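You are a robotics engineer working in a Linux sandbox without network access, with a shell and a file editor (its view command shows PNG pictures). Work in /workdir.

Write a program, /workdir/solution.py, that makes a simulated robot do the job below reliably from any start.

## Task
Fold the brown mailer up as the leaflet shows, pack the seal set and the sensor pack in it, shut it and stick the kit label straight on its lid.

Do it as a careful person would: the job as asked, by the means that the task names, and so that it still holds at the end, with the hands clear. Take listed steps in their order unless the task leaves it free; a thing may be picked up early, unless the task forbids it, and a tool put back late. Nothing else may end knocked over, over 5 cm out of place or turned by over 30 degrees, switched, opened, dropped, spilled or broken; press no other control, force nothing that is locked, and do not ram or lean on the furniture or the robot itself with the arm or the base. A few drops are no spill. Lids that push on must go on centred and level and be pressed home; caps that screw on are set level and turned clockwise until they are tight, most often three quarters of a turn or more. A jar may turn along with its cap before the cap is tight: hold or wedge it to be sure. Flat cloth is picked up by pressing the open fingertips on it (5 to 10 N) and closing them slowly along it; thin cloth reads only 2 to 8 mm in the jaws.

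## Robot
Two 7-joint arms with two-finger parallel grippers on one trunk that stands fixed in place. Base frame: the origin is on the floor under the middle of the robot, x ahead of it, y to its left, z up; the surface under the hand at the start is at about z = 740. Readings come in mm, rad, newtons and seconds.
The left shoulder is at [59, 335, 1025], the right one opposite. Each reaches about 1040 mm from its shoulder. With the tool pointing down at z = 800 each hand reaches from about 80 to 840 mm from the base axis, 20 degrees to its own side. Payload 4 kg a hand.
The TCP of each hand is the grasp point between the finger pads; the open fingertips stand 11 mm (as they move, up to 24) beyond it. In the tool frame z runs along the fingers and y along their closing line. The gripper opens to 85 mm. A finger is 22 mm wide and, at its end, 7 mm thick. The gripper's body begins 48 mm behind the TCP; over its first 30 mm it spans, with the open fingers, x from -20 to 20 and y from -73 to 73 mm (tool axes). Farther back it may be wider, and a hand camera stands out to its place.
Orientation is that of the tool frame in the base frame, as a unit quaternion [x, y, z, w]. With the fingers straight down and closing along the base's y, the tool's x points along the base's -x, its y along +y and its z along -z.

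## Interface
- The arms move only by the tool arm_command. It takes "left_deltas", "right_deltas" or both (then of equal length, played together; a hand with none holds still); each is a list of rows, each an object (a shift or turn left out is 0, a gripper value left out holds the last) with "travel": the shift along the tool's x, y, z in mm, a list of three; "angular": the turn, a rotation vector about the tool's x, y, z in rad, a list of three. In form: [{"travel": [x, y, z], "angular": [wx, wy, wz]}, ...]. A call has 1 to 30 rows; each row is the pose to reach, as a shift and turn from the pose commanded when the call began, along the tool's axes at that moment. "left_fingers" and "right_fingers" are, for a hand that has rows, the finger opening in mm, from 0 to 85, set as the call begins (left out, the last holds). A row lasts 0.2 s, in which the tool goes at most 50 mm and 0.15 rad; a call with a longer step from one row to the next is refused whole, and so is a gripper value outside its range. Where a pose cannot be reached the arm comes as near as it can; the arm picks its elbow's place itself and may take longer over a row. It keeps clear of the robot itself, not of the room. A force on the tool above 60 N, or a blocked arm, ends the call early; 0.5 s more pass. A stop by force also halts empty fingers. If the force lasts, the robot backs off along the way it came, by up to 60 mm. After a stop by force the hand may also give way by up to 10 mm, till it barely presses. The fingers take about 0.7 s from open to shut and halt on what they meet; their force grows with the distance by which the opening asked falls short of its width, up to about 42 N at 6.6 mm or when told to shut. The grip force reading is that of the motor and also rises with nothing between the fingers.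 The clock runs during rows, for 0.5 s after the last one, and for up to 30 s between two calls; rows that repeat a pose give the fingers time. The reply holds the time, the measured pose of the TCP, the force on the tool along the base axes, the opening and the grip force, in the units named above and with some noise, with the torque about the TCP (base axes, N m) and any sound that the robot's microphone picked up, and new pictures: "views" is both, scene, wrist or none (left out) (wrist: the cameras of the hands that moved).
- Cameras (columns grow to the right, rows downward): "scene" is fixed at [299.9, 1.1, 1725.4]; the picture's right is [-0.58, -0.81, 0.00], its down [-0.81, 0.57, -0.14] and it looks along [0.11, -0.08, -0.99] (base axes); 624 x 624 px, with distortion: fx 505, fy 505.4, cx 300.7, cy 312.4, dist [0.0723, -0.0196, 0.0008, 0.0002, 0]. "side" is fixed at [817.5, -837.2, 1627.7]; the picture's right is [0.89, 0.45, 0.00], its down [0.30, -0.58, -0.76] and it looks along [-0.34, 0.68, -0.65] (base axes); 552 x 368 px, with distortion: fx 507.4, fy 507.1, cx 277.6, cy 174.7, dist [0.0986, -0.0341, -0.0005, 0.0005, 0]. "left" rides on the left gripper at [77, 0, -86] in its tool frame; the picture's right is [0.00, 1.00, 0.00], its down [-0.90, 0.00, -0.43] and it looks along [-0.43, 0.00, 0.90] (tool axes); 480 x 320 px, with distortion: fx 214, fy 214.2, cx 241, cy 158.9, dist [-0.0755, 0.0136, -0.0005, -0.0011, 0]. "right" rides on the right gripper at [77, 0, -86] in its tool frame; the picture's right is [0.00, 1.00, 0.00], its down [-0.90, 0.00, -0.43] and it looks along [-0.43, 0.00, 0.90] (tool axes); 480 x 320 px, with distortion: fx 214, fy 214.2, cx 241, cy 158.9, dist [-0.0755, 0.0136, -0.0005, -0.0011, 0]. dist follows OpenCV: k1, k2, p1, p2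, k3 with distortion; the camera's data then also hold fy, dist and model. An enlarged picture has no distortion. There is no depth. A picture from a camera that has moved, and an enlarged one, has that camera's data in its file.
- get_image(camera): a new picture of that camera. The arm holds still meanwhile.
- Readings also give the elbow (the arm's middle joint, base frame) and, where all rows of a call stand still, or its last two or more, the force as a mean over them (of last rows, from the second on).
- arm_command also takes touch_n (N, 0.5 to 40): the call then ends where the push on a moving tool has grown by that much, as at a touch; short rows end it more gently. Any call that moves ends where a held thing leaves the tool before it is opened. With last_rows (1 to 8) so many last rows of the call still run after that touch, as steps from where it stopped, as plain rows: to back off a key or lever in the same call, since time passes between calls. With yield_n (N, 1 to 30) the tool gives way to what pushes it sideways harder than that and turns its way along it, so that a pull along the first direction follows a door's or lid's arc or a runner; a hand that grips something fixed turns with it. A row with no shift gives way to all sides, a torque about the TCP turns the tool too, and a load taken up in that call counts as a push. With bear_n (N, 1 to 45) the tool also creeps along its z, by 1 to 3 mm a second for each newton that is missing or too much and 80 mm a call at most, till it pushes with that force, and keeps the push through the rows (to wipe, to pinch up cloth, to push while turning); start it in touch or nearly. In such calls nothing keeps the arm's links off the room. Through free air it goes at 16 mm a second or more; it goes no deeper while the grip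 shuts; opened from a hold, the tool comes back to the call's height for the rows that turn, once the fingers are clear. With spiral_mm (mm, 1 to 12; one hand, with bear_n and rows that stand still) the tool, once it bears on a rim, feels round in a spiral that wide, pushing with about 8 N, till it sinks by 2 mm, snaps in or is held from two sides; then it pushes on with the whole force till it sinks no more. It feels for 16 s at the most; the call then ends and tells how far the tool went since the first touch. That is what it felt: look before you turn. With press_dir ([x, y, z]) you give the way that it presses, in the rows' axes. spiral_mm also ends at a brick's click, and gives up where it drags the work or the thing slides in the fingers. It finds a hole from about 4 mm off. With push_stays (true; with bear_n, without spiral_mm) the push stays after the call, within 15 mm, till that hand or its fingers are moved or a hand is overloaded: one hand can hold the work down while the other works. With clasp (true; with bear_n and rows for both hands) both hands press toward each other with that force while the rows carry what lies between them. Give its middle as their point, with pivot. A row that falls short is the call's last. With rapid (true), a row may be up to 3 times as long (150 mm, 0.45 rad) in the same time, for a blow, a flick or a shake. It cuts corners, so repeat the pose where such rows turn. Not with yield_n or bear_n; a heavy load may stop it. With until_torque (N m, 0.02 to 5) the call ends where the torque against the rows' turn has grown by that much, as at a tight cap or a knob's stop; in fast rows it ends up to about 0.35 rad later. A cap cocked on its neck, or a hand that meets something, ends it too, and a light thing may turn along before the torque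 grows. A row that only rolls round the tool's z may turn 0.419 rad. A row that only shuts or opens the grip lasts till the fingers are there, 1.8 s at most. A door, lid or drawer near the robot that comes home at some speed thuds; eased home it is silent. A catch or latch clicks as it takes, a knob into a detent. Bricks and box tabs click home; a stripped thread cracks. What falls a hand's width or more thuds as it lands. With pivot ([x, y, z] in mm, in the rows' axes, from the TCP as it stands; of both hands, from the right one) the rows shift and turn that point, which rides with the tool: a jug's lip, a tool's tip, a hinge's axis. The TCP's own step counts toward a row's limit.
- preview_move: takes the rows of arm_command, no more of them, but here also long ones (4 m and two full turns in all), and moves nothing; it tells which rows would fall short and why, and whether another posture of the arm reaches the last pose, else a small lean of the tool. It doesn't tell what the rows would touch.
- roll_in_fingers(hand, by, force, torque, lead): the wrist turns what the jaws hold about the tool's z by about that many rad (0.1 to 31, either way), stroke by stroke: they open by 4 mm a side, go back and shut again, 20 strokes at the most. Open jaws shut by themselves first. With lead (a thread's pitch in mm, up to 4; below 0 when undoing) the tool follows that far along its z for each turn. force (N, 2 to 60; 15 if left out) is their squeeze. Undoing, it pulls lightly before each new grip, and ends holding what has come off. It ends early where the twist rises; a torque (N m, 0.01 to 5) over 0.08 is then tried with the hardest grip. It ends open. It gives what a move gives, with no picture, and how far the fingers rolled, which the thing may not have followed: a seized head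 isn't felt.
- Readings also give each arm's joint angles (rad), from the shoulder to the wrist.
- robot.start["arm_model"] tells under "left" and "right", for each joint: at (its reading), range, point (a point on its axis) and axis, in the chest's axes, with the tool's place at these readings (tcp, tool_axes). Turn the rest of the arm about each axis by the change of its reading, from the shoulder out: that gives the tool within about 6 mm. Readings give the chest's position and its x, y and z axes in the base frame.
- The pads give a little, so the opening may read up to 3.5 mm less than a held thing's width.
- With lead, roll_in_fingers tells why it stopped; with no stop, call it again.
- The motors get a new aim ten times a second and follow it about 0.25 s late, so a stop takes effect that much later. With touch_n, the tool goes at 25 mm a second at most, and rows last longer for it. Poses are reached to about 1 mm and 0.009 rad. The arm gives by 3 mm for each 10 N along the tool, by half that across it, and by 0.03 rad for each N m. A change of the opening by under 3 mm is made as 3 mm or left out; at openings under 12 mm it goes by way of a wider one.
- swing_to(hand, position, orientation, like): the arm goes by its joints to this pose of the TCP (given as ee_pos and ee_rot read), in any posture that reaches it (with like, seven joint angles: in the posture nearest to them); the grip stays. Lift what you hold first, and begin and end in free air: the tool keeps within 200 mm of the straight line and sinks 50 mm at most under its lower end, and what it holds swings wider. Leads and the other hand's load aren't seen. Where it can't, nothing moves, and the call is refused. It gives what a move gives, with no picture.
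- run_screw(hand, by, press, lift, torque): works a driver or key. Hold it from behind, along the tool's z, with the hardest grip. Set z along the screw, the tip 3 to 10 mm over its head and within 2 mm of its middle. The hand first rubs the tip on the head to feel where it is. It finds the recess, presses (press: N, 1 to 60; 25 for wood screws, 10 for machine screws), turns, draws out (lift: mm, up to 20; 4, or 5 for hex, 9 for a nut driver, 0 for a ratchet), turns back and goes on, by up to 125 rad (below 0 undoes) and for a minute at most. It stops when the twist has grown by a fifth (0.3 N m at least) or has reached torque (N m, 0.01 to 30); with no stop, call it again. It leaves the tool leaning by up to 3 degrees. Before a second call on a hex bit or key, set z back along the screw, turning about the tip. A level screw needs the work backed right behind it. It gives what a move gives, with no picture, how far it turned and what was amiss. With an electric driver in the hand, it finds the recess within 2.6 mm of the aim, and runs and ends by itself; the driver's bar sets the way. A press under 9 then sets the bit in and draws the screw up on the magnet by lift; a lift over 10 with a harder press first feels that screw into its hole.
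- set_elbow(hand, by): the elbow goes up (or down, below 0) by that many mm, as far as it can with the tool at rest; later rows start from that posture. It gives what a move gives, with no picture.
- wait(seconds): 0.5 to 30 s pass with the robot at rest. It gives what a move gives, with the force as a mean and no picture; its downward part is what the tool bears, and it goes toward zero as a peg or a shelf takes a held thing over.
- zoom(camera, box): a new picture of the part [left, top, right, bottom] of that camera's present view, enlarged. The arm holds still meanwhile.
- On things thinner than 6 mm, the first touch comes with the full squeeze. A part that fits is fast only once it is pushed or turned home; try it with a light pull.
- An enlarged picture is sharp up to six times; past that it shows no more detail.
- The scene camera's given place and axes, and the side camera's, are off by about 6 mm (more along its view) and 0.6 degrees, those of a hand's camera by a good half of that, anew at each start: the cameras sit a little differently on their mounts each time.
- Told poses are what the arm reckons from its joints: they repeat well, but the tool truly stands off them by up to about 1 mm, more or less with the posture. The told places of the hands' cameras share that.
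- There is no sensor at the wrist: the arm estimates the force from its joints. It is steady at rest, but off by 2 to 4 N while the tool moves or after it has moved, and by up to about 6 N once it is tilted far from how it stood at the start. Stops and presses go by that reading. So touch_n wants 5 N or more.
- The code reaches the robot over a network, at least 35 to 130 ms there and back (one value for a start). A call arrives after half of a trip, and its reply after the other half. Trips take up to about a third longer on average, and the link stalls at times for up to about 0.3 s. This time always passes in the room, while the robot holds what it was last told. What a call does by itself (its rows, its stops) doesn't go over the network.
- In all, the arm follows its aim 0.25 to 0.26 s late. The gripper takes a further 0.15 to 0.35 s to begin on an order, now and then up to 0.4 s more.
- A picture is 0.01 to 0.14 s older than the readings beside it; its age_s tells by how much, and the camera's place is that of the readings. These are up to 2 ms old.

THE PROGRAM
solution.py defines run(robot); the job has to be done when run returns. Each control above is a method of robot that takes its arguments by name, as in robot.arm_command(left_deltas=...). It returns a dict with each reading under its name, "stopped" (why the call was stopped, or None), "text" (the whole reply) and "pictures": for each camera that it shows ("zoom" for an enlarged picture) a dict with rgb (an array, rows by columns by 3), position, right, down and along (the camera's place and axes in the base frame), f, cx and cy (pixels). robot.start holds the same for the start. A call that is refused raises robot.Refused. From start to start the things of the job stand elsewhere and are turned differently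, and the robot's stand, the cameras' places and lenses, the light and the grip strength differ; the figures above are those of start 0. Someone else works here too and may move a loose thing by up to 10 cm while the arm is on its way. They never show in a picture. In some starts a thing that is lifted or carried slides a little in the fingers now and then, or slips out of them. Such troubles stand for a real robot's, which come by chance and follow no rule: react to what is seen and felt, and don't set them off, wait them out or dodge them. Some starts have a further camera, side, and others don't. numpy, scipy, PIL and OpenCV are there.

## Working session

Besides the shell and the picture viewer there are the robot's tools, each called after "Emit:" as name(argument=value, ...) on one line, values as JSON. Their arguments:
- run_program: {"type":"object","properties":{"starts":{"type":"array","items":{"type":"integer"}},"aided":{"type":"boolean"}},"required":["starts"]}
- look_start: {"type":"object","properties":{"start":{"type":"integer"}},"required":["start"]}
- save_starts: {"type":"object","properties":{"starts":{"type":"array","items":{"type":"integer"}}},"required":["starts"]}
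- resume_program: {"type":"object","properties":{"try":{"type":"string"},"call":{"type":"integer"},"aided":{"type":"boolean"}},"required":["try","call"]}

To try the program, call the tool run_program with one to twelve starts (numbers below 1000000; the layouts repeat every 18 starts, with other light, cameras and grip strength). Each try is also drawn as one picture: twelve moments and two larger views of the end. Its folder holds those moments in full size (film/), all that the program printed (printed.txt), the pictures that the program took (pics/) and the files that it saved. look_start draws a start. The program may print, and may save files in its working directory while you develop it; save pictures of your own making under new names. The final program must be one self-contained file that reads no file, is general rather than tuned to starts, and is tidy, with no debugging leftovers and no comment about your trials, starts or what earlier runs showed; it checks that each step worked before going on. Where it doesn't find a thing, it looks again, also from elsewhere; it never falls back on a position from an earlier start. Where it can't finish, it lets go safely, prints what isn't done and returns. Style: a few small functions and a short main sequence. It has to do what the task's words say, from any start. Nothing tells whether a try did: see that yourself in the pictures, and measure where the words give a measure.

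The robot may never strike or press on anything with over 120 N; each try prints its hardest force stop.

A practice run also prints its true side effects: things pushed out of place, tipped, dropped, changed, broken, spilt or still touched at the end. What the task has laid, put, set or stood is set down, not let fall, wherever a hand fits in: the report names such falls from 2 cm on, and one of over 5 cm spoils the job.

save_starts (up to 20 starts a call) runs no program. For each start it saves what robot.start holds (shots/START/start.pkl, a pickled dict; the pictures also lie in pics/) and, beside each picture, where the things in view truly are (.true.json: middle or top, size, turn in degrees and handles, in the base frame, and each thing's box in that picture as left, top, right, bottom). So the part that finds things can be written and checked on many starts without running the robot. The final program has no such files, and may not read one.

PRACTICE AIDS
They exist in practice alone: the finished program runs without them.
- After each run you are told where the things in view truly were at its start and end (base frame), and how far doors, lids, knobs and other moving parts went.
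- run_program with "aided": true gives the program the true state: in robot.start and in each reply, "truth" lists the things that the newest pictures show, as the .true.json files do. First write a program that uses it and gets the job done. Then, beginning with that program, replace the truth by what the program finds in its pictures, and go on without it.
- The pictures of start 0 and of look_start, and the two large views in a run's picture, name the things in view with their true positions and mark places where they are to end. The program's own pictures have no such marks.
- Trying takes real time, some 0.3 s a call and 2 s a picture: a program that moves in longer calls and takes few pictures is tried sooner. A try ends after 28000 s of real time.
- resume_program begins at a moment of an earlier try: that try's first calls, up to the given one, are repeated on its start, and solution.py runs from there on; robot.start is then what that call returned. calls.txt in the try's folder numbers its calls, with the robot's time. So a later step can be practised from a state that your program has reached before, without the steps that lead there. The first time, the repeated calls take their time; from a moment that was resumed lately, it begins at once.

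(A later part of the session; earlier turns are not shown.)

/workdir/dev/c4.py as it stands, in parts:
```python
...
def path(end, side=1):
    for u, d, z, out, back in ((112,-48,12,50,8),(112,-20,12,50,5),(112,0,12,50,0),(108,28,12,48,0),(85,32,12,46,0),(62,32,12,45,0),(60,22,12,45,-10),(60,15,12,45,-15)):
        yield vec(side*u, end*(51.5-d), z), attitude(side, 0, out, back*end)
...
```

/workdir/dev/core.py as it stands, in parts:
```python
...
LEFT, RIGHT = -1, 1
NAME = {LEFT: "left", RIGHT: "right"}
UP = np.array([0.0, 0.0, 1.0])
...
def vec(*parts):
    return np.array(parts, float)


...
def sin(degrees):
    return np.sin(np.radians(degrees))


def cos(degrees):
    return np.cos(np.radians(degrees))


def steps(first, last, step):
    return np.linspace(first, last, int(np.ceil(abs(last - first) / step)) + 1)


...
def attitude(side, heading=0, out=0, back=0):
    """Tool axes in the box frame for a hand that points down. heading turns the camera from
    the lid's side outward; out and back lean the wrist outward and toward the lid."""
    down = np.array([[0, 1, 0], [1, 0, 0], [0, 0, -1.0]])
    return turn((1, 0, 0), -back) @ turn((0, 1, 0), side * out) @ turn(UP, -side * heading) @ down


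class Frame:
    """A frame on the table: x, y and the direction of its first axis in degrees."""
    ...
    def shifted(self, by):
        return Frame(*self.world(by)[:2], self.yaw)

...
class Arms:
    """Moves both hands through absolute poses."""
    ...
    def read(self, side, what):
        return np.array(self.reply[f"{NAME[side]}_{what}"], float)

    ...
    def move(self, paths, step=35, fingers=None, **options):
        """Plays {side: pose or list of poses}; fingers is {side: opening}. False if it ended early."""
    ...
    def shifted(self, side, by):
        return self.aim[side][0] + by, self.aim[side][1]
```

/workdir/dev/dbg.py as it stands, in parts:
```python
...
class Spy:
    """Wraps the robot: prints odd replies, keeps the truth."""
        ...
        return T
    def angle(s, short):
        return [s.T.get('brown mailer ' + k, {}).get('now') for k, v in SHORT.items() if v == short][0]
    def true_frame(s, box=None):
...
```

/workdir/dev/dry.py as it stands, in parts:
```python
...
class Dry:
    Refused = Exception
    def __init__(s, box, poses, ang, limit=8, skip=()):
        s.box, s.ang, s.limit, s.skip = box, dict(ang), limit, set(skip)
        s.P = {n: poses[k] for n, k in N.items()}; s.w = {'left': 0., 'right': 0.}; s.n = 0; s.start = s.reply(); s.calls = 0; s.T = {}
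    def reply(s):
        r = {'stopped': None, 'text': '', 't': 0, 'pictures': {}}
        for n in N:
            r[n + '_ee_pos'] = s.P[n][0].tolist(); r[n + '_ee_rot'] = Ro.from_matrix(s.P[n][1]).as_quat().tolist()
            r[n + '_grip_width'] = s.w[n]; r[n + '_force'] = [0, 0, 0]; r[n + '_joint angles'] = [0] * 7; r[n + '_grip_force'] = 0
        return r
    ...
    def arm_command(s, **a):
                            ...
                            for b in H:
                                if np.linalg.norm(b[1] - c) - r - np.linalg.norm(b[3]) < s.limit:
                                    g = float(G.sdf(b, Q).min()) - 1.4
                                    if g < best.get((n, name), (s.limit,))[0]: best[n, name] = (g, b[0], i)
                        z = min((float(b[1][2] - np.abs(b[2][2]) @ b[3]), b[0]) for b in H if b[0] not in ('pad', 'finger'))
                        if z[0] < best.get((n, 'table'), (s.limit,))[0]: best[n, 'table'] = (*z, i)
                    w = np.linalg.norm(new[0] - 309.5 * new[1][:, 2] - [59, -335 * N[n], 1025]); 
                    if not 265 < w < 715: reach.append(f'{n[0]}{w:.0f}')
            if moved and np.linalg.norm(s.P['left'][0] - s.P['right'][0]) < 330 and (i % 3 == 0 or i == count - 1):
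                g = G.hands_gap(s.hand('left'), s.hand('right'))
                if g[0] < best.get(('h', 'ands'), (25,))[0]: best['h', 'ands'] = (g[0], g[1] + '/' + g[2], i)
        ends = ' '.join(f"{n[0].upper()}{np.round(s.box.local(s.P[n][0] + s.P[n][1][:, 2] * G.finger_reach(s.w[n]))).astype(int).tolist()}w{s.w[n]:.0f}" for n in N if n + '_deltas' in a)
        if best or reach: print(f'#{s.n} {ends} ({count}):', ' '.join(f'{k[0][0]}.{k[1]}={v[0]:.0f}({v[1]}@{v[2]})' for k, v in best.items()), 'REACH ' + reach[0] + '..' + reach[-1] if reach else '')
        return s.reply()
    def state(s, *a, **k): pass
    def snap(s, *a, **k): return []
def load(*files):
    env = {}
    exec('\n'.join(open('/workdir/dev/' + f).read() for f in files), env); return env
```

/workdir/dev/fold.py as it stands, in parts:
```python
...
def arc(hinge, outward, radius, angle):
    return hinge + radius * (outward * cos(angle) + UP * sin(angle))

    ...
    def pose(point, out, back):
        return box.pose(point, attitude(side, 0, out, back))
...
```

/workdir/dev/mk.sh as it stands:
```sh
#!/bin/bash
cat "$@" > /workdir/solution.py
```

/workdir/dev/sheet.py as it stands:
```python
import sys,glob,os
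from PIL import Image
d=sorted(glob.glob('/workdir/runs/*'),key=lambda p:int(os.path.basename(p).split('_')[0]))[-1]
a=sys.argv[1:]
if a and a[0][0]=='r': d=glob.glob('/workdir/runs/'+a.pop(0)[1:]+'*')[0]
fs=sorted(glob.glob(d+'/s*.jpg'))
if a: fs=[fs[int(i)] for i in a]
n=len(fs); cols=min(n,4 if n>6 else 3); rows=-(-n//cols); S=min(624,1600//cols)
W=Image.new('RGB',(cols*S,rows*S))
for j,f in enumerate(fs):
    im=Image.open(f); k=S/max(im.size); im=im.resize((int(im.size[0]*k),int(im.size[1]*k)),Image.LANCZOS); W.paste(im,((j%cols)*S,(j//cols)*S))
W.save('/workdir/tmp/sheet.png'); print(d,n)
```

```bash
cd /workdir/dev
cat > shut.py <<'EOF'

LID_HINGE = vec(0, 51.5, 58.5)

def wing_pose(box, side, lid, wing, s=58, lean=4):
    along, under = arc(0, -V, 1, lid), arc(0, -V, 1, lid - 90)
    out = side * U * cos(wing) + under * sin(wing)
    z, x = -along * cos(lean) - out * sin(lean), along * sin(lean) - out * cos(lean)
    return box.pose(LID_HINGE + s * along + side * 77 * U + 33 * out, np.column_stack([x, np.cross(z, x), z]))

def fold_wings(arms, box, g):
    def go(*points, step=35, **k):
        arms.move({s: [wing_pose(box, s, *p) for p in points] for s in NAME}, step=step, **k)
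    arms.move({s: [box.pose(vec(s * 210, 0, 200), attitude(s, -45, 10)), box.pose(vec(s * 150, 35, 190), attitude(s, -90, 8))] for s in NAME}, fingers={LEFT: 60, RIGHT: 60})
    go((82, 0, 115), (82, 0), step=20)
    go(*[(82, 0)] * 6, fingers={LEFT: 0.5, RIGHT: 0.5}); g.state(arms, box, 'grip'); g.snap(box, 'grip', save=False)
    for a0, a1 in ((0, 50), (50, 95)):
        g.set(lW=a1, rW=a1)
        go(*[(82, a) for a in steps(a0, a1, 6)]); g.state(arms, box, f'wings {a1}'); g.snap(box, 'wings', save=a1 > 60, cam='side', size=150, at=(0, 20, 100))
    for t0, t1 in ((82, 65), (65, 45)):
        g.set(lid=90 - t1)
        go(*[(t, 95) for t in steps(t0, t1, 3)]); g.state(arms, box, f'lid {t1}'); g.snap(box, 'lid', save=t1 < 60, cam='side', size=150, at=(0, 20, 100))
    go(*[(45, 92)] * 4, fingers={LEFT: 14, RIGHT: 14})
    go((48, 90, 100), (55, 80, 160), step=15)
    arms.move({s: box.pose(vec(s * 200, -30, 220), attitude(s, 0, 10)) for s in NAME}); g.snap(box, 'free', size=150); g.snap(box, 'free', cam='side', size=150, at=(0, 20, 100))
EOF
python - <<'EOF'
s=open('/workdir/dev/dbg.py').read()
s=s.replace("    def angle(s, short):","    def set(s, **k): pass\n    def angle(s, short):")
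open('/workdir/dev/dbg.py','w').write(s)
s=open('/workdir/dev/dry.py').read()
s=s.replace("    def state(s, *a, **k): pass","    def state(s, *a, **k): pass\n    def set(s, **k): s.ang.update(k)")
s=s.replace("if moved and np.linalg.norm","if moved and s.hands and np.linalg.norm").replace("    Refused = Exception\n","    Refused = Exception; hands = True\n")
open('/workdir/dev/dry.py','w').write(s)
EOF
cat > m9.py <<'EOF'

def run(robot):
    g = Spy(robot); arms = Arms(g); box = g.true_frame(Frame(418, 9, -92)); print(box.x, box.y, box.yaw)
    for j in robot.start['arm_model']['left']['joints'] if 'joints' in robot.start['arm_model']['left'] else [robot.start['arm_model']['left']]: print(str(j)[:900])
    fold_wings(arms, box, g)
EOF
cat > /tmp/t.py <<'EOF'
import sys; sys.path.insert(0,'/workdir/dev')
from dry import *
E=load('core.py','fold.py','shut.py'); globals().update({k:v for k,v in E.items() if not k.startswith('__')})
box=Frame(410,14,-94)
ang=dict(F=90,B=90,lid=8,lO=90,lT=81,lI=98,lfe=90,rfe=90,lbe=90,rbe=90,rO=90,rT=80,rI=100)
d=Dry(box,{LEFT:box.pose(vec(-220,10,170),attitude(LEFT,0,0,-28)),RIGHT:box.pose(vec(260,-20,200),attitude(RIGHT,0,20),22)},ang,skip=('rfe','rbe','lfe','lbe','base'))
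fold_wings(Arms(d),box,d)
EOF
python /tmp/t.py; ./mk.sh core.py dbg.py fold.py shut.py m9.py; sed -n 248,254p ../runs/027_start15/calls.txt
```

```text
#3 L[-110, 43, 116]w0 R[110, 43, 116]w0 (6): l.lW=-1(pad@0) r.rW=-1(pad@0) 
#4 L[-98, 18, 112]w0 R[98, 18, 112]w0 (10): l.lW=-5(pad@8) r.rW=-5(pad@8) 
#5 L[-74, 11, 111]w0 R[74, 11, 111]w0 (9): l.lW=-5(pad@7) r.rW=-5(pad@7) h.ands=19(driver/driver@8) 
#6 L[-74, -3, 97]w0 R[74, -3, 97]w0 (7): l.lid=-4(pad@0) l.tuck=-10(palm@1) l.lW=-3(pad@0) r.lid=-4(pad@0) r.tuck=-10(palm@1) r.rW=-3(pad@0) h.ands=19(driver/driver@0) 
#7 L[-74, -13, 76]w0 R[74, -13, 76]w0 (8): l.lid=-5(pad@0) l.tuck=-10(palm@3) l.lW=-4(pad@0) r.lid=-5(pad@0) r.tuck=-10(palm@3) r.rW=-4(pad@0) h.ands=19(driver/driver@0) l.lT=7(pad@7) l.lI=7(pad@7) r.rT=7(pad@7) r.rI=7(pad@7) REACH l263..l249
#8 L[-76, -13, 76]w14 R[76, -13, 76]w14 (4): l.lW=3(pad@0) l.lO=8(pad@0) l.lT=7(pad@0) l.lI=7(pad@0) r.rW=3(pad@0) r.rO=8(pad@0) r.rT=7(pad@0) r.rI=7(pad@0) h.ands=19(driver/driver@0) REACH l246..l246
#9 L[-83, -67, 171]w14 R[83, -67, 171]w14 (8): l.lW=3(pad@0) r.rW=3(pad@0) h.ands=20(driver/driver@0) l.tuck=2(pad@5) r.tuck=2(pad@5) REACH l244..l264
248 361.1 s arm_command
249 364.0 s arm_command
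250 364.1 s get_image
251 364.1 s zoom
252 368.5 s arm_command
253 370.5 s arm_command
254 370.5 s zoom
```

```bash
cd /workdir/dev; python - <<'EOF'
s=open('shut.py').read()
s=s.replace("""    for a0, a1 in ((0, 50), (50, 95)):""","""    box = Frame(450, 0, -90); go((82, 0), step=12)
    for a0, a1 in ((0, 50), (50, 95)):""")
s+="    return box\n"
open('shut.py','w').write(s)
EOF
./mk.sh core.py dbg.py fold.py shut.py m9.py
```

```text
(no output)
```

Emit:
resume_program(try="027_start15", call=249, aided=true)

```text
start 15: the program ran to its end; ended at 396 s after 21 calls; force stops 0; side effects: none; picture: runs/028_start15/film.png
truly, at the start (base frame, mm): brown mailer middle [472.0, -23.0, 741.0], turned -107.0 degrees; seal set middle [433.0, 320.0, 748.0], turned -65.0 degrees; brown mailer inside top [476.0, -24.0, 743.0], turned -107.0 degrees; sensor pack middle [667.0, 178.0, 748.0], turned 58.0 degrees; kit label middle [580.0, -322.0, 815.0], turned -102.0 degrees; brown mailer right back ear middle [517.0, -148.0, 741.0], turned to 0.0 degrees (shut 90.0, open 0.0); brown mailer right lid wing middle [597.0, -161.0, 741.0], turned to 0.0 degrees (shut 90.0, open 0.0); brown mailer right outer wall middle [439.0, -135.0, 741.0], turned to -0.0 degrees (shut 90.0, open 0.0); brown mailer right wall top middle [430.0, -165.0, 741.0], turned to -0.0 degrees (shut 90.0, open 0.0); brown mailer right inner wall middle [421.0, -195.0, 741.0], turned to -0.0 degrees (shut 90.0, open 0.0); brown mailer back wall middle [549.0, -45.0, 741.0], turned to -0.0 degrees (shut 90.0, open 0.0); brown mailer lid middle [624.0, -68.0, 741.0], turned to -0.0 degrees (shut 90.0, open 0.0); brown mailer right front ear middle [367.0, -103.0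, 741.0], turned to -0.0 degrees (shut 90.0, open 0.0); label dispenser middle [663.0, -340.0, 797.0], turned -102.0 degrees; brown mailer tuck flap middle [696.0, -89.0, 741.0], turned to -0.0 degrees (shut 90.0, open 0.0); brown mailer front wall middle [396.0, 0.0, 741.0], turned to 0.0 degrees (shut 90.0, open 0.0)
truly, at the end (base frame, mm): brown mailer middle [405.0, -2.0, 741.0], turned -90.0 degrees; seal set middle [399.0, 43.0, 751.0], turned -7.0 degrees; brown mailer inside top [409.0, -2.0, 743.0], turned -90.0 degrees; sensor pack middle [395.0, -20.0, 751.0], turned -1.0 degrees; kit label middle [580.0, -322.0, 815.0], turned -102.0 degrees; brown mailer right lid wing middle [428.0, -90.0, 843.0], turned to 58.6 degrees (shut 90.0, open 0.0); brown mailer left lid wing middle [428.0, 87.0, 844.0], turned to 54.5 degrees (shut 90.0, open 0.0); brown mailer tuck flap middle [428.0, -2.0, 920.0], turned to -1.1 degrees (shut 90.0, open 0.0); brown mailer right wall top middle [405.0, -87.0, 799.0], turned to 78.4 degrees (shut 90.0, open 0.0); brown mailer left wall top middle [404.0, 83.0, 799.0], turned to 80.9 degrees (shut 90.0, open 0.0); brown mailer right outer wall middle [405.0, -90.0, 770.0], turned to 89.6 degrees (shut 90.0, open 0.0); brown mailer right inner wall middle [405.0, -83.0, 772.0], turned to 100.8 degrees (shut 90.0, open 0.0); brown mailer left outer wall middle [404.0, 87.0, 770.0], turned to 89.6 degrees (shut 90.0, open 0.0); brown mailer right back ear middle [434.0, -87.0, 769.0], turned to 89.5 degrees (shut 90.0, open 0.0); brown mailer lid middle [445.0, -2.0, 847.0], turned to 13.2 degrees (shut 90.0, open 0.0); brown mailer left inner wall middle [404.0, 79.0, 772.0], turned to 98.3 degrees (shut 90.0, open 0.0)
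truly, parts that move: brown mailer right back ear turns from 90 (shut) to 0 (open) degrees: 0 at the start, 0 to 89.5 on the way, 89.5 at the end; brown mailer right lid wing turns from 90 (shut) to 0 (open) degrees: 0 at the start, -0.9 to 95 on the way, 58.6 at the end; brown mailer right outer wall turns from 90 (shut) to 0 (open) degrees: -0 at the start, -0 to 89.6 on the way, 89.6 at the end; brown mailer right wall top turns from 90 (shut) to 0 (open) degrees: -0 at the start, -0 to 78.9 on the way, 78.4 at the end; brown mailer right inner wall turns from 90 (shut) to 0 (open) degrees: -0 at the start, -0 to 100.8 on the way, 100.8 at the end; brown mailer back wall turns from 90 (shut) to 0 (open) degrees: -0 at the start, -0 to 89.4 on the way, 89.3 at the end; brown mailer lid turns from 90 (shut) to 0 (open) degrees: -0 at the start, -0 to 43 on the way, 13.2 at the end; brown mailer right front ear turns from 90 (shut) to 0 (open) degrees: -0 at the start, -0 to 89.5 on the way, 89.5 at the end
417.66666666666663 9.333333333333332 -92.19117142225438
{'at': [-0.07156, 0.21782, -0.55641, 1.5317, 0.11606, 1.42279, 2.64993], 'range': [[-3.05433, 3.05433], [-2.19911, 2.19911], [-3.05433, 3.05433], [0.03491, 2.53073], [-3.05433, 3.05433], [-2.04204, 2.04204], [-3.05433, 3.05433]], 'point': [[60.0, 330.0, -128.4], [59.6, 335.4, 0.0], [104.5, 345.0, 205.4], [147.0, 342.6, 411.5], [325.9, 239.7, 382.0], [418.3, 190.2, 366.6], [418.6, 189.9, 199.2]], 'axis': [[0.0, 0.0, -1.0], [-0.0716, 0.9974, 0.0], [0.2155, 0.0155, 0.9764], [0.4536, 0.8839, -0.1141], [0.8725, -0.4665, -0.1452], [0.4716, 0.8818, 0.0004], [0.0022, -0.0007, -1.0]], 'slides': [False, False, False, False, False, False, False], 'tcp': [418.9, 189.8, 57.1], 'tool_axes': [[-1.0, -0.0006, -0.0022], [-0.0006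, 1.0, -0.0007], [0.0022, -0.0007, -1.0]]}
grip #5 t=373 L[-110.8   43.6  115.2] F[-0.4 -0.9 -0.7] w3 j7=1.1 R[110.7  44.  115.4] F[-0.3  0.1  1.2] w3 j7=1.4
  [-1 grip] base[0.3 0.3 1. ] dyaw0 tilt0 lid=9 lbe=89 rbe=90 lO=90 lT=81 lI=98 rO=90 rT=78 rI=101
wings 50 #8 t=377 L[-99.   18.4 111.4] F[-1.7 -0.8 -0.3] w3 j7=0.3 R[ 98.4  18.8 111.7] F[2.2 1.1 0.2] w3 j7=0.7
  [-1 wings] base[0. 1. 2.] dyaw0 tilt0 lid=8 lbe=89 rbe=90 lO=90 lT=81 lI=98 rO=90 rT=78 rI=101 lW=49 rW=50
wings 95 #11 t=379 L[-74.5  10.8 110.4] F[ 0.1 -1.8 -0.7] w3 j7=-0.5 R[ 73.8  11.6 110.7] F[ 1.1  0.6 -1.2] w3 j7=-0.0
  [0 wings] base[0. 1. 2.] dyaw0 tilt0 lid=9 lbe=89 lO=90 lT=81 lI=98 rO=90 rT=78 rI=101 lW=94 rW=95
lid 65 #13 t=381 L[-74.6  -2.4  96.4] F[ 1.5 -0.5  0.5] w3 j7=-0.7 R[73.5 -1.9 96.3] F[-1.6  0.4  1.1] w3 j7=0.0
  [0 lid] base[0. 2. 2.] dyaw0 tilt0 lid=24 rfe=90 lO=90 lT=81 lI=98 rO=90 rT=78 rI=101 lW=94 rW=95
lid 45 #15 t=388 L[-74.7 -12.3  76.3] F[ 2.  -1.6  2.9] w3 j7=-3.0 R[ 73.9 -12.5  76.1] F[-2.5  1.1  1.5] w3 j7=-0.2
  [1 lid] base[0. 2. 1.] dyaw0 tilt0 lid=43 rfe=90 lbe=90 lO=90 lT=81 lI=98 rO=90 rT=78 rI=101 lW=94 rW=95
  [2 free] base[  2. -45.   1.] dyaw0 tilt0 lid=13 rbe=90 lO=90 lT=81 lI=98 rO=90 rT=78 rI=101 lW=54 rW=59
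  [3 free] base[  2. -45.   1.] dyaw0 tilt0 lid=13 rbe=90 lO=90 lT=81 lI=98 rO=90 rT=78 rI=101 lW=54 rW=59
```

```bash
cd /workdir; python dev/sheet.py; tail -8 runs/028_start15/calls.txt; ls runs/028_start15/film
```

```text
/workdir/runs/028_start15 4
263 381.1 s zoom
264 388.0 s arm_command
265 388.0 s zoom
266 389.4 s arm_command
267 392.0 s arm_command
268 395.5 s arm_command
269 395.6 s zoom
270 395.6 s zoom
00_311s.png
01_311s.png
02_327s.png
03_327s.png
04_348s.png
05_348s.png
06_364s.png
07_364s.png
08_388s.png
09_388s.png
10_396s.png
11_396s.png
```

View /workdir/tmp/sheet.png

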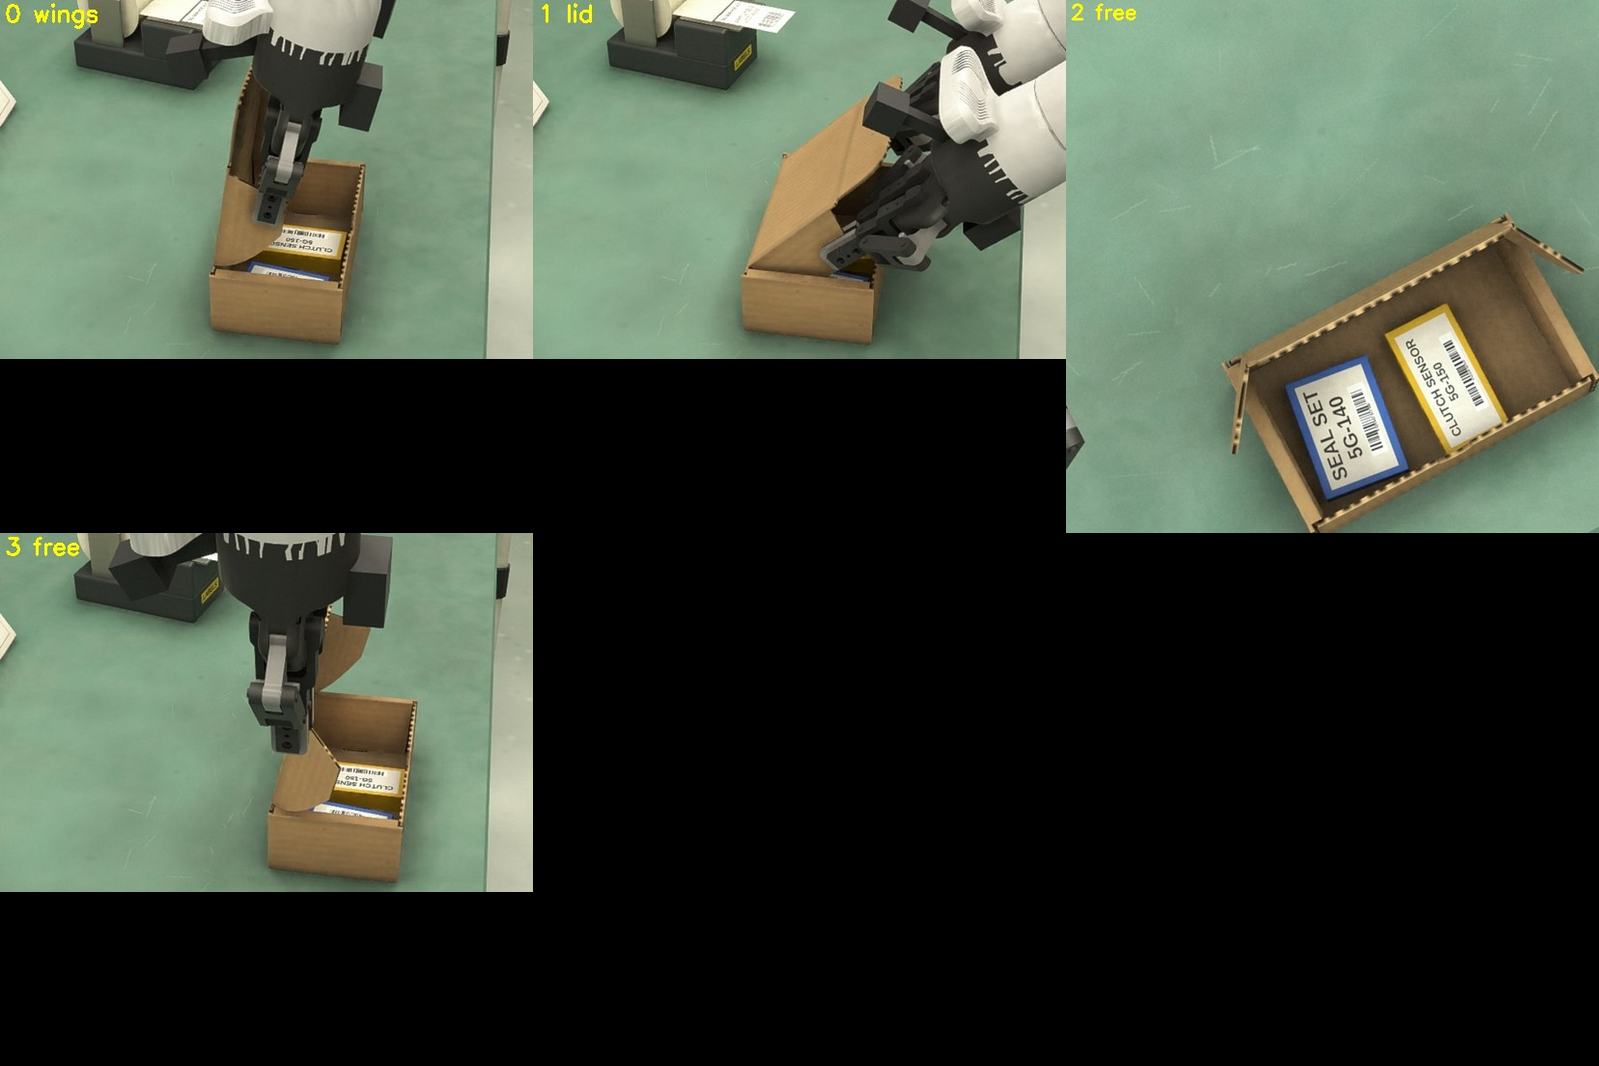

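```bash
cd /workdir/dev; cat > m10.py <<'EOF'

def run(robot):
    g = Spy(robot); arms = Arms(g); box = Frame(450, 0, -90)
    def go(*points, step=35, **k):
        arms.move({s: [wing_pose(box, s, *p) for p in points] for s in NAME}, step=step, **k)
    for s in NAME: print(arms.read(s, 'joint angles'))
    go(*[(45, 93)] * 4, fingers={LEFT: 12, RIGHT: 12}); g.snap(box, 'open', save=False)
    go((45, 91, 80), step=10); g.snap(box, 's80', save=False)
    go((45, 91, 100), step=10); g.snap(box, 's100', cam='side', size=150, at=(0, 20, 100))
    arms.move({s: arms.shifted(s, box.axes @ (s * 130 * U)) for s in NAME}); g.snap(box, 'out', cam='side', size=150, at=(0, 20, 100))
    for s in NAME: print(arms.read(s, 'joint angles'))
    print('#', g.calls)
    arms.move({s: box.pose(vec(s * 230, 0, 180), attitude(s, 0, 20)) for s in NAME}); g.snap(box, 'free', save=False)
    for s in NAME: print(arms.read(s, 'joint angles'))
    for name, x in (('cam up', UP), ('cam back', V), ('cam front', -V)):
        tool = np.column_stack([x, np.cross(U, x), U]); p, r = box.pose(vec(-55, -20, 140), tool); p0, r0 = arms.aim[LEFT]
        pr = robot.preview_move(left_deltas=[{"travel": (r0.T @ (p - p0)).tolist(), "angular": Rotation.from_matrix(r0.T @ r).as_rotvec().tolist()}])
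        print(name, pr['text'][:300])
EOF
./mk.sh core.py dbg.py fold.py shut.py m10.py
```

```text
(no output)
```

Emit:
resume_program(try="028_start15", call=264, aided=true)

```text
start 15: the program ran to its end; ended at 399 s after 15 calls; force stops 0; side effects: none; picture: runs/029_start15/film.png
truly, at the start (base frame, mm): brown mailer middle [472.0, -23.0, 741.0], turned -107.0 degrees; seal set middle [433.0, 320.0, 748.0], turned -65.0 degrees; brown mailer inside top [476.0, -24.0, 743.0], turned -107.0 degrees; sensor pack middle [667.0, 178.0, 748.0], turned 58.0 degrees; kit label middle [580.0, -322.0, 815.0], turned -102.0 degrees; brown mailer right back ear middle [517.0, -148.0, 741.0], turned to 0.0 degrees (shut 90.0, open 0.0); brown mailer right lid wing middle [597.0, -161.0, 741.0], turned to 0.0 degrees (shut 90.0, open 0.0); brown mailer right outer wall middle [439.0, -135.0, 741.0], turned to -0.0 degrees (shut 90.0, open 0.0); brown mailer right wall top middle [430.0, -165.0, 741.0], turned to -0.0 degrees (shut 90.0, open 0.0); brown mailer right inner wall middle [421.0, -195.0, 741.0], turned to -0.0 degrees (shut 90.0, open 0.0); brown mailer back wall middle [549.0, -45.0, 741.0], turned to -0.0 degrees (shut 90.0, open 0.0); brown mailer lid middle [624.0, -68.0, 741.0], turned to -0.0 degrees (shut 90.0, open 0.0); brown mailer right front ear middle [367.0, -103.0, 741.0], turned to -0.0 degrees (shut 90.0, open 0.0); label dispenser middle [663.0, -340.0, 797.0], turned -102.0 degrees; brown mailer tuck flap middle [696.0, -89.0, 741.0], turned to -0.0 degrees (shut 90.0, open 0.0); brown mailer front wall middle [396.0, 0.0, 741.0], turned to 0.0 degrees (shut 90.0, open 0.0)
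truly, at the end (base frame, mm): brown mailer middle [414.0, -3.0, 741.0], turned -88.0 degrees; seal set middle [408.0, 42.0, 751.0], turned -6.0 degrees; brown mailer inside top [418.0, -3.0, 743.0], turned -88.0 degrees; sensor pack middle [405.0, -22.0, 751.0], turned 1.0 degrees; kit label middle [580.0, -322.0, 815.0], turned -102.0 degrees; brown mailer right lid wing middle [443.0, -94.0, 844.0], turned to 43.5 degrees (shut 90.0, open 0.0); brown mailer left lid wing middle [437.0, 89.0, 844.0], turned to 44.8 degrees (shut 90.0, open 0.0); brown mailer right wall top middle [417.0, -88.0, 799.0], turned to 78.3 degrees (shut 90.0, open 0.0); brown mailer left wall top middle [411.0, 82.0, 799.0], turned to 80.9 degrees (shut 90.0, open 0.0); brown mailer right outer wall middle [417.0, -91.0, 770.0], turned to 89.6 degrees (shut 90.0, open 0.0); brown mailer right back ear middle [446.0, -87.0, 769.0], turned to 89.5 degrees (shut 90.0, open 0.0); brown mailer right inner wall middle [417.0, -84.0, 772.0], turned to 100.8 degrees (shut 90.0, open 0.0); brown mailer left back ear middle [440.0, 83.0, 769.0], turned to 89.5 degrees (shut 90.0, open 0.0); brown mailer left outer wall middle [411.0, 85.0, 770.0], turned to 89.6 degrees (shut 90.0, open 0.0); brown mailer left inner wall middle [411.0, 78.0, 772.0], turned to 98.3 degrees (shut 90.0, open 0.0); brown mailer tuck flap middle [438.0, -2.0, 920.0], turned to -1.1 degrees (shut 90.0, open 0.0)
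truly, parts that move: brown mailer right back ear turns from 90 (shut) to 0 (open) degrees: 0 at the start, 0 to 89.5 on the way, 89.5 at the end; brown mailer right lid wing turns from 90 (shut) to 0 (open) degrees: 0 at the start, -0.9 to 95 on the way, 43.5 at the end; brown mailer right outer wall turns from 90 (shut) to 0 (open) degrees: -0 at the start, -0 to 89.6 on the way, 89.6 at the end; brown mailer right wall top turns from 90 (shut) to 0 (open) degrees: -0 at the start, -0 to 78.6 on the way, 78.3 at the end; brown mailer right inner wall turns from 90 (shut) to 0 (open) degrees: -0 at the start, -0 to 100.8 on the way, 100.8 at the end; brown mailer back wall turns from 90 (shut) to 0 (open) degrees: -0 at the start, -0 to -0 on the way, -0 at the end; brown mailer lid turns from 90 (shut) to 0 (open) degrees: -0 at the start, -0 to 43 on the way, 13 at the end; brown mailer right front ear turns from 90 (shut) to 0 (open) degrees: -0 at the start, -0 to -0 on the way, -0 at the end
[ 0.8  0.8 -0.5  2.4  1.9  1.1 -3. ]
[ 1.5  0.7  0.5  2.4 -1.  -0.6 -0.2]
  [-1 open] base[0. 2. 1.] dyaw0 tilt0 lid=25 lbe=90 rbe=90 lO=90 lT=81 lI=98 rO=90 rT=78 rI=101 lW=84 rW=86
  [-1 s80] base[  1. -19.   1.] dyaw0 tilt0 lid=12 lbe=90 rbe=90 lO=90 lT=81 lI=98 rO=90 rT=78 rI=101 lW=83 rW=85
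  [0 s100] base[ -0. -40.   3.] dyaw0 tilt2 lid=8 lbe=90 rbe=90 lO=90 lT=81 lI=98 rO=90 rT=78 rI=101 lW=84 rW=84
   !#9 left hand out of reach, approached as far as the arm can: row 2 (row 2: joint 4 at its end (1 is at the shoulder); short by 26.0 mm and 0.0 rad) | right hand out of reach, approached as far as the arm can: row 2 (row 2: joint 4 at its end (1 is at the shoulder
  [1 out] base[ -0. -38.   1.] dyaw0 tilt0 lid=13 lbe=90 rbe=90 lO=90 lT=81 lI=98 rO=90 rT=78 rI=101 lW=45 rW=48
[ 0.7  0.7 -0.7  2.5  1.8  1.2 -3. ]
[ 1.1  0.6 -0.1  2.5 -1.2 -0.9  0.1]
# 10
  [1 free] base[  3. -36.   1.] dyaw2 tilt0 lbe=90 rbe=90 lO=90 lT=81 lI=98 rO=90 rT=78 rI=101 lW=45 rW=44
[-0.8  1.2 -1.8  1.9  0.9  1.3 -1.1]
[-0.9  0.7 -1.3  1.9 -2.7 -1.   2.5]
cam up every row is in reach
cam back every row is in reach
cam front left hand would fall short: row 1 (row 1: joint 4 at its end (1 is at the shoulder); short by 105.0 mm and 1.902 rad; another posture of the arm reaches the last pose)
```

```bash
cd /workdir; ls dev runs; cat dev/mk.sh
```

```text
dev:
c1.py
c2.py
c3.py
c4.py
core.py
dbg.py
dry.py
e1.py
e2.py
e3.py
e4.py
e5.py
e6.py
e7.py
f1.py
fold.py
geom.py
lib0.py
m1.py
m10.py
m2.py
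m3.py
m4.py
m5.py
m6.py
m7.py
m8.py
m9.py
mk.sh
sheet.py
shut.py

runs:
002_start7
003_start8
004_start15
005_start15
006_start15
007_start8
008_start8
009_start15
010_start15
011_start15
012_start15
013_start15
014_start15
015_start15
016_start15
017_start15
018_start15
019_start15
020_start15
021_start15
022_start15
023_start15
024_start15
025_start15
026_start15
027_start15
028_start15
029_start15
#!/bin/bash
cat "$@" > /workdir/solution.py
```

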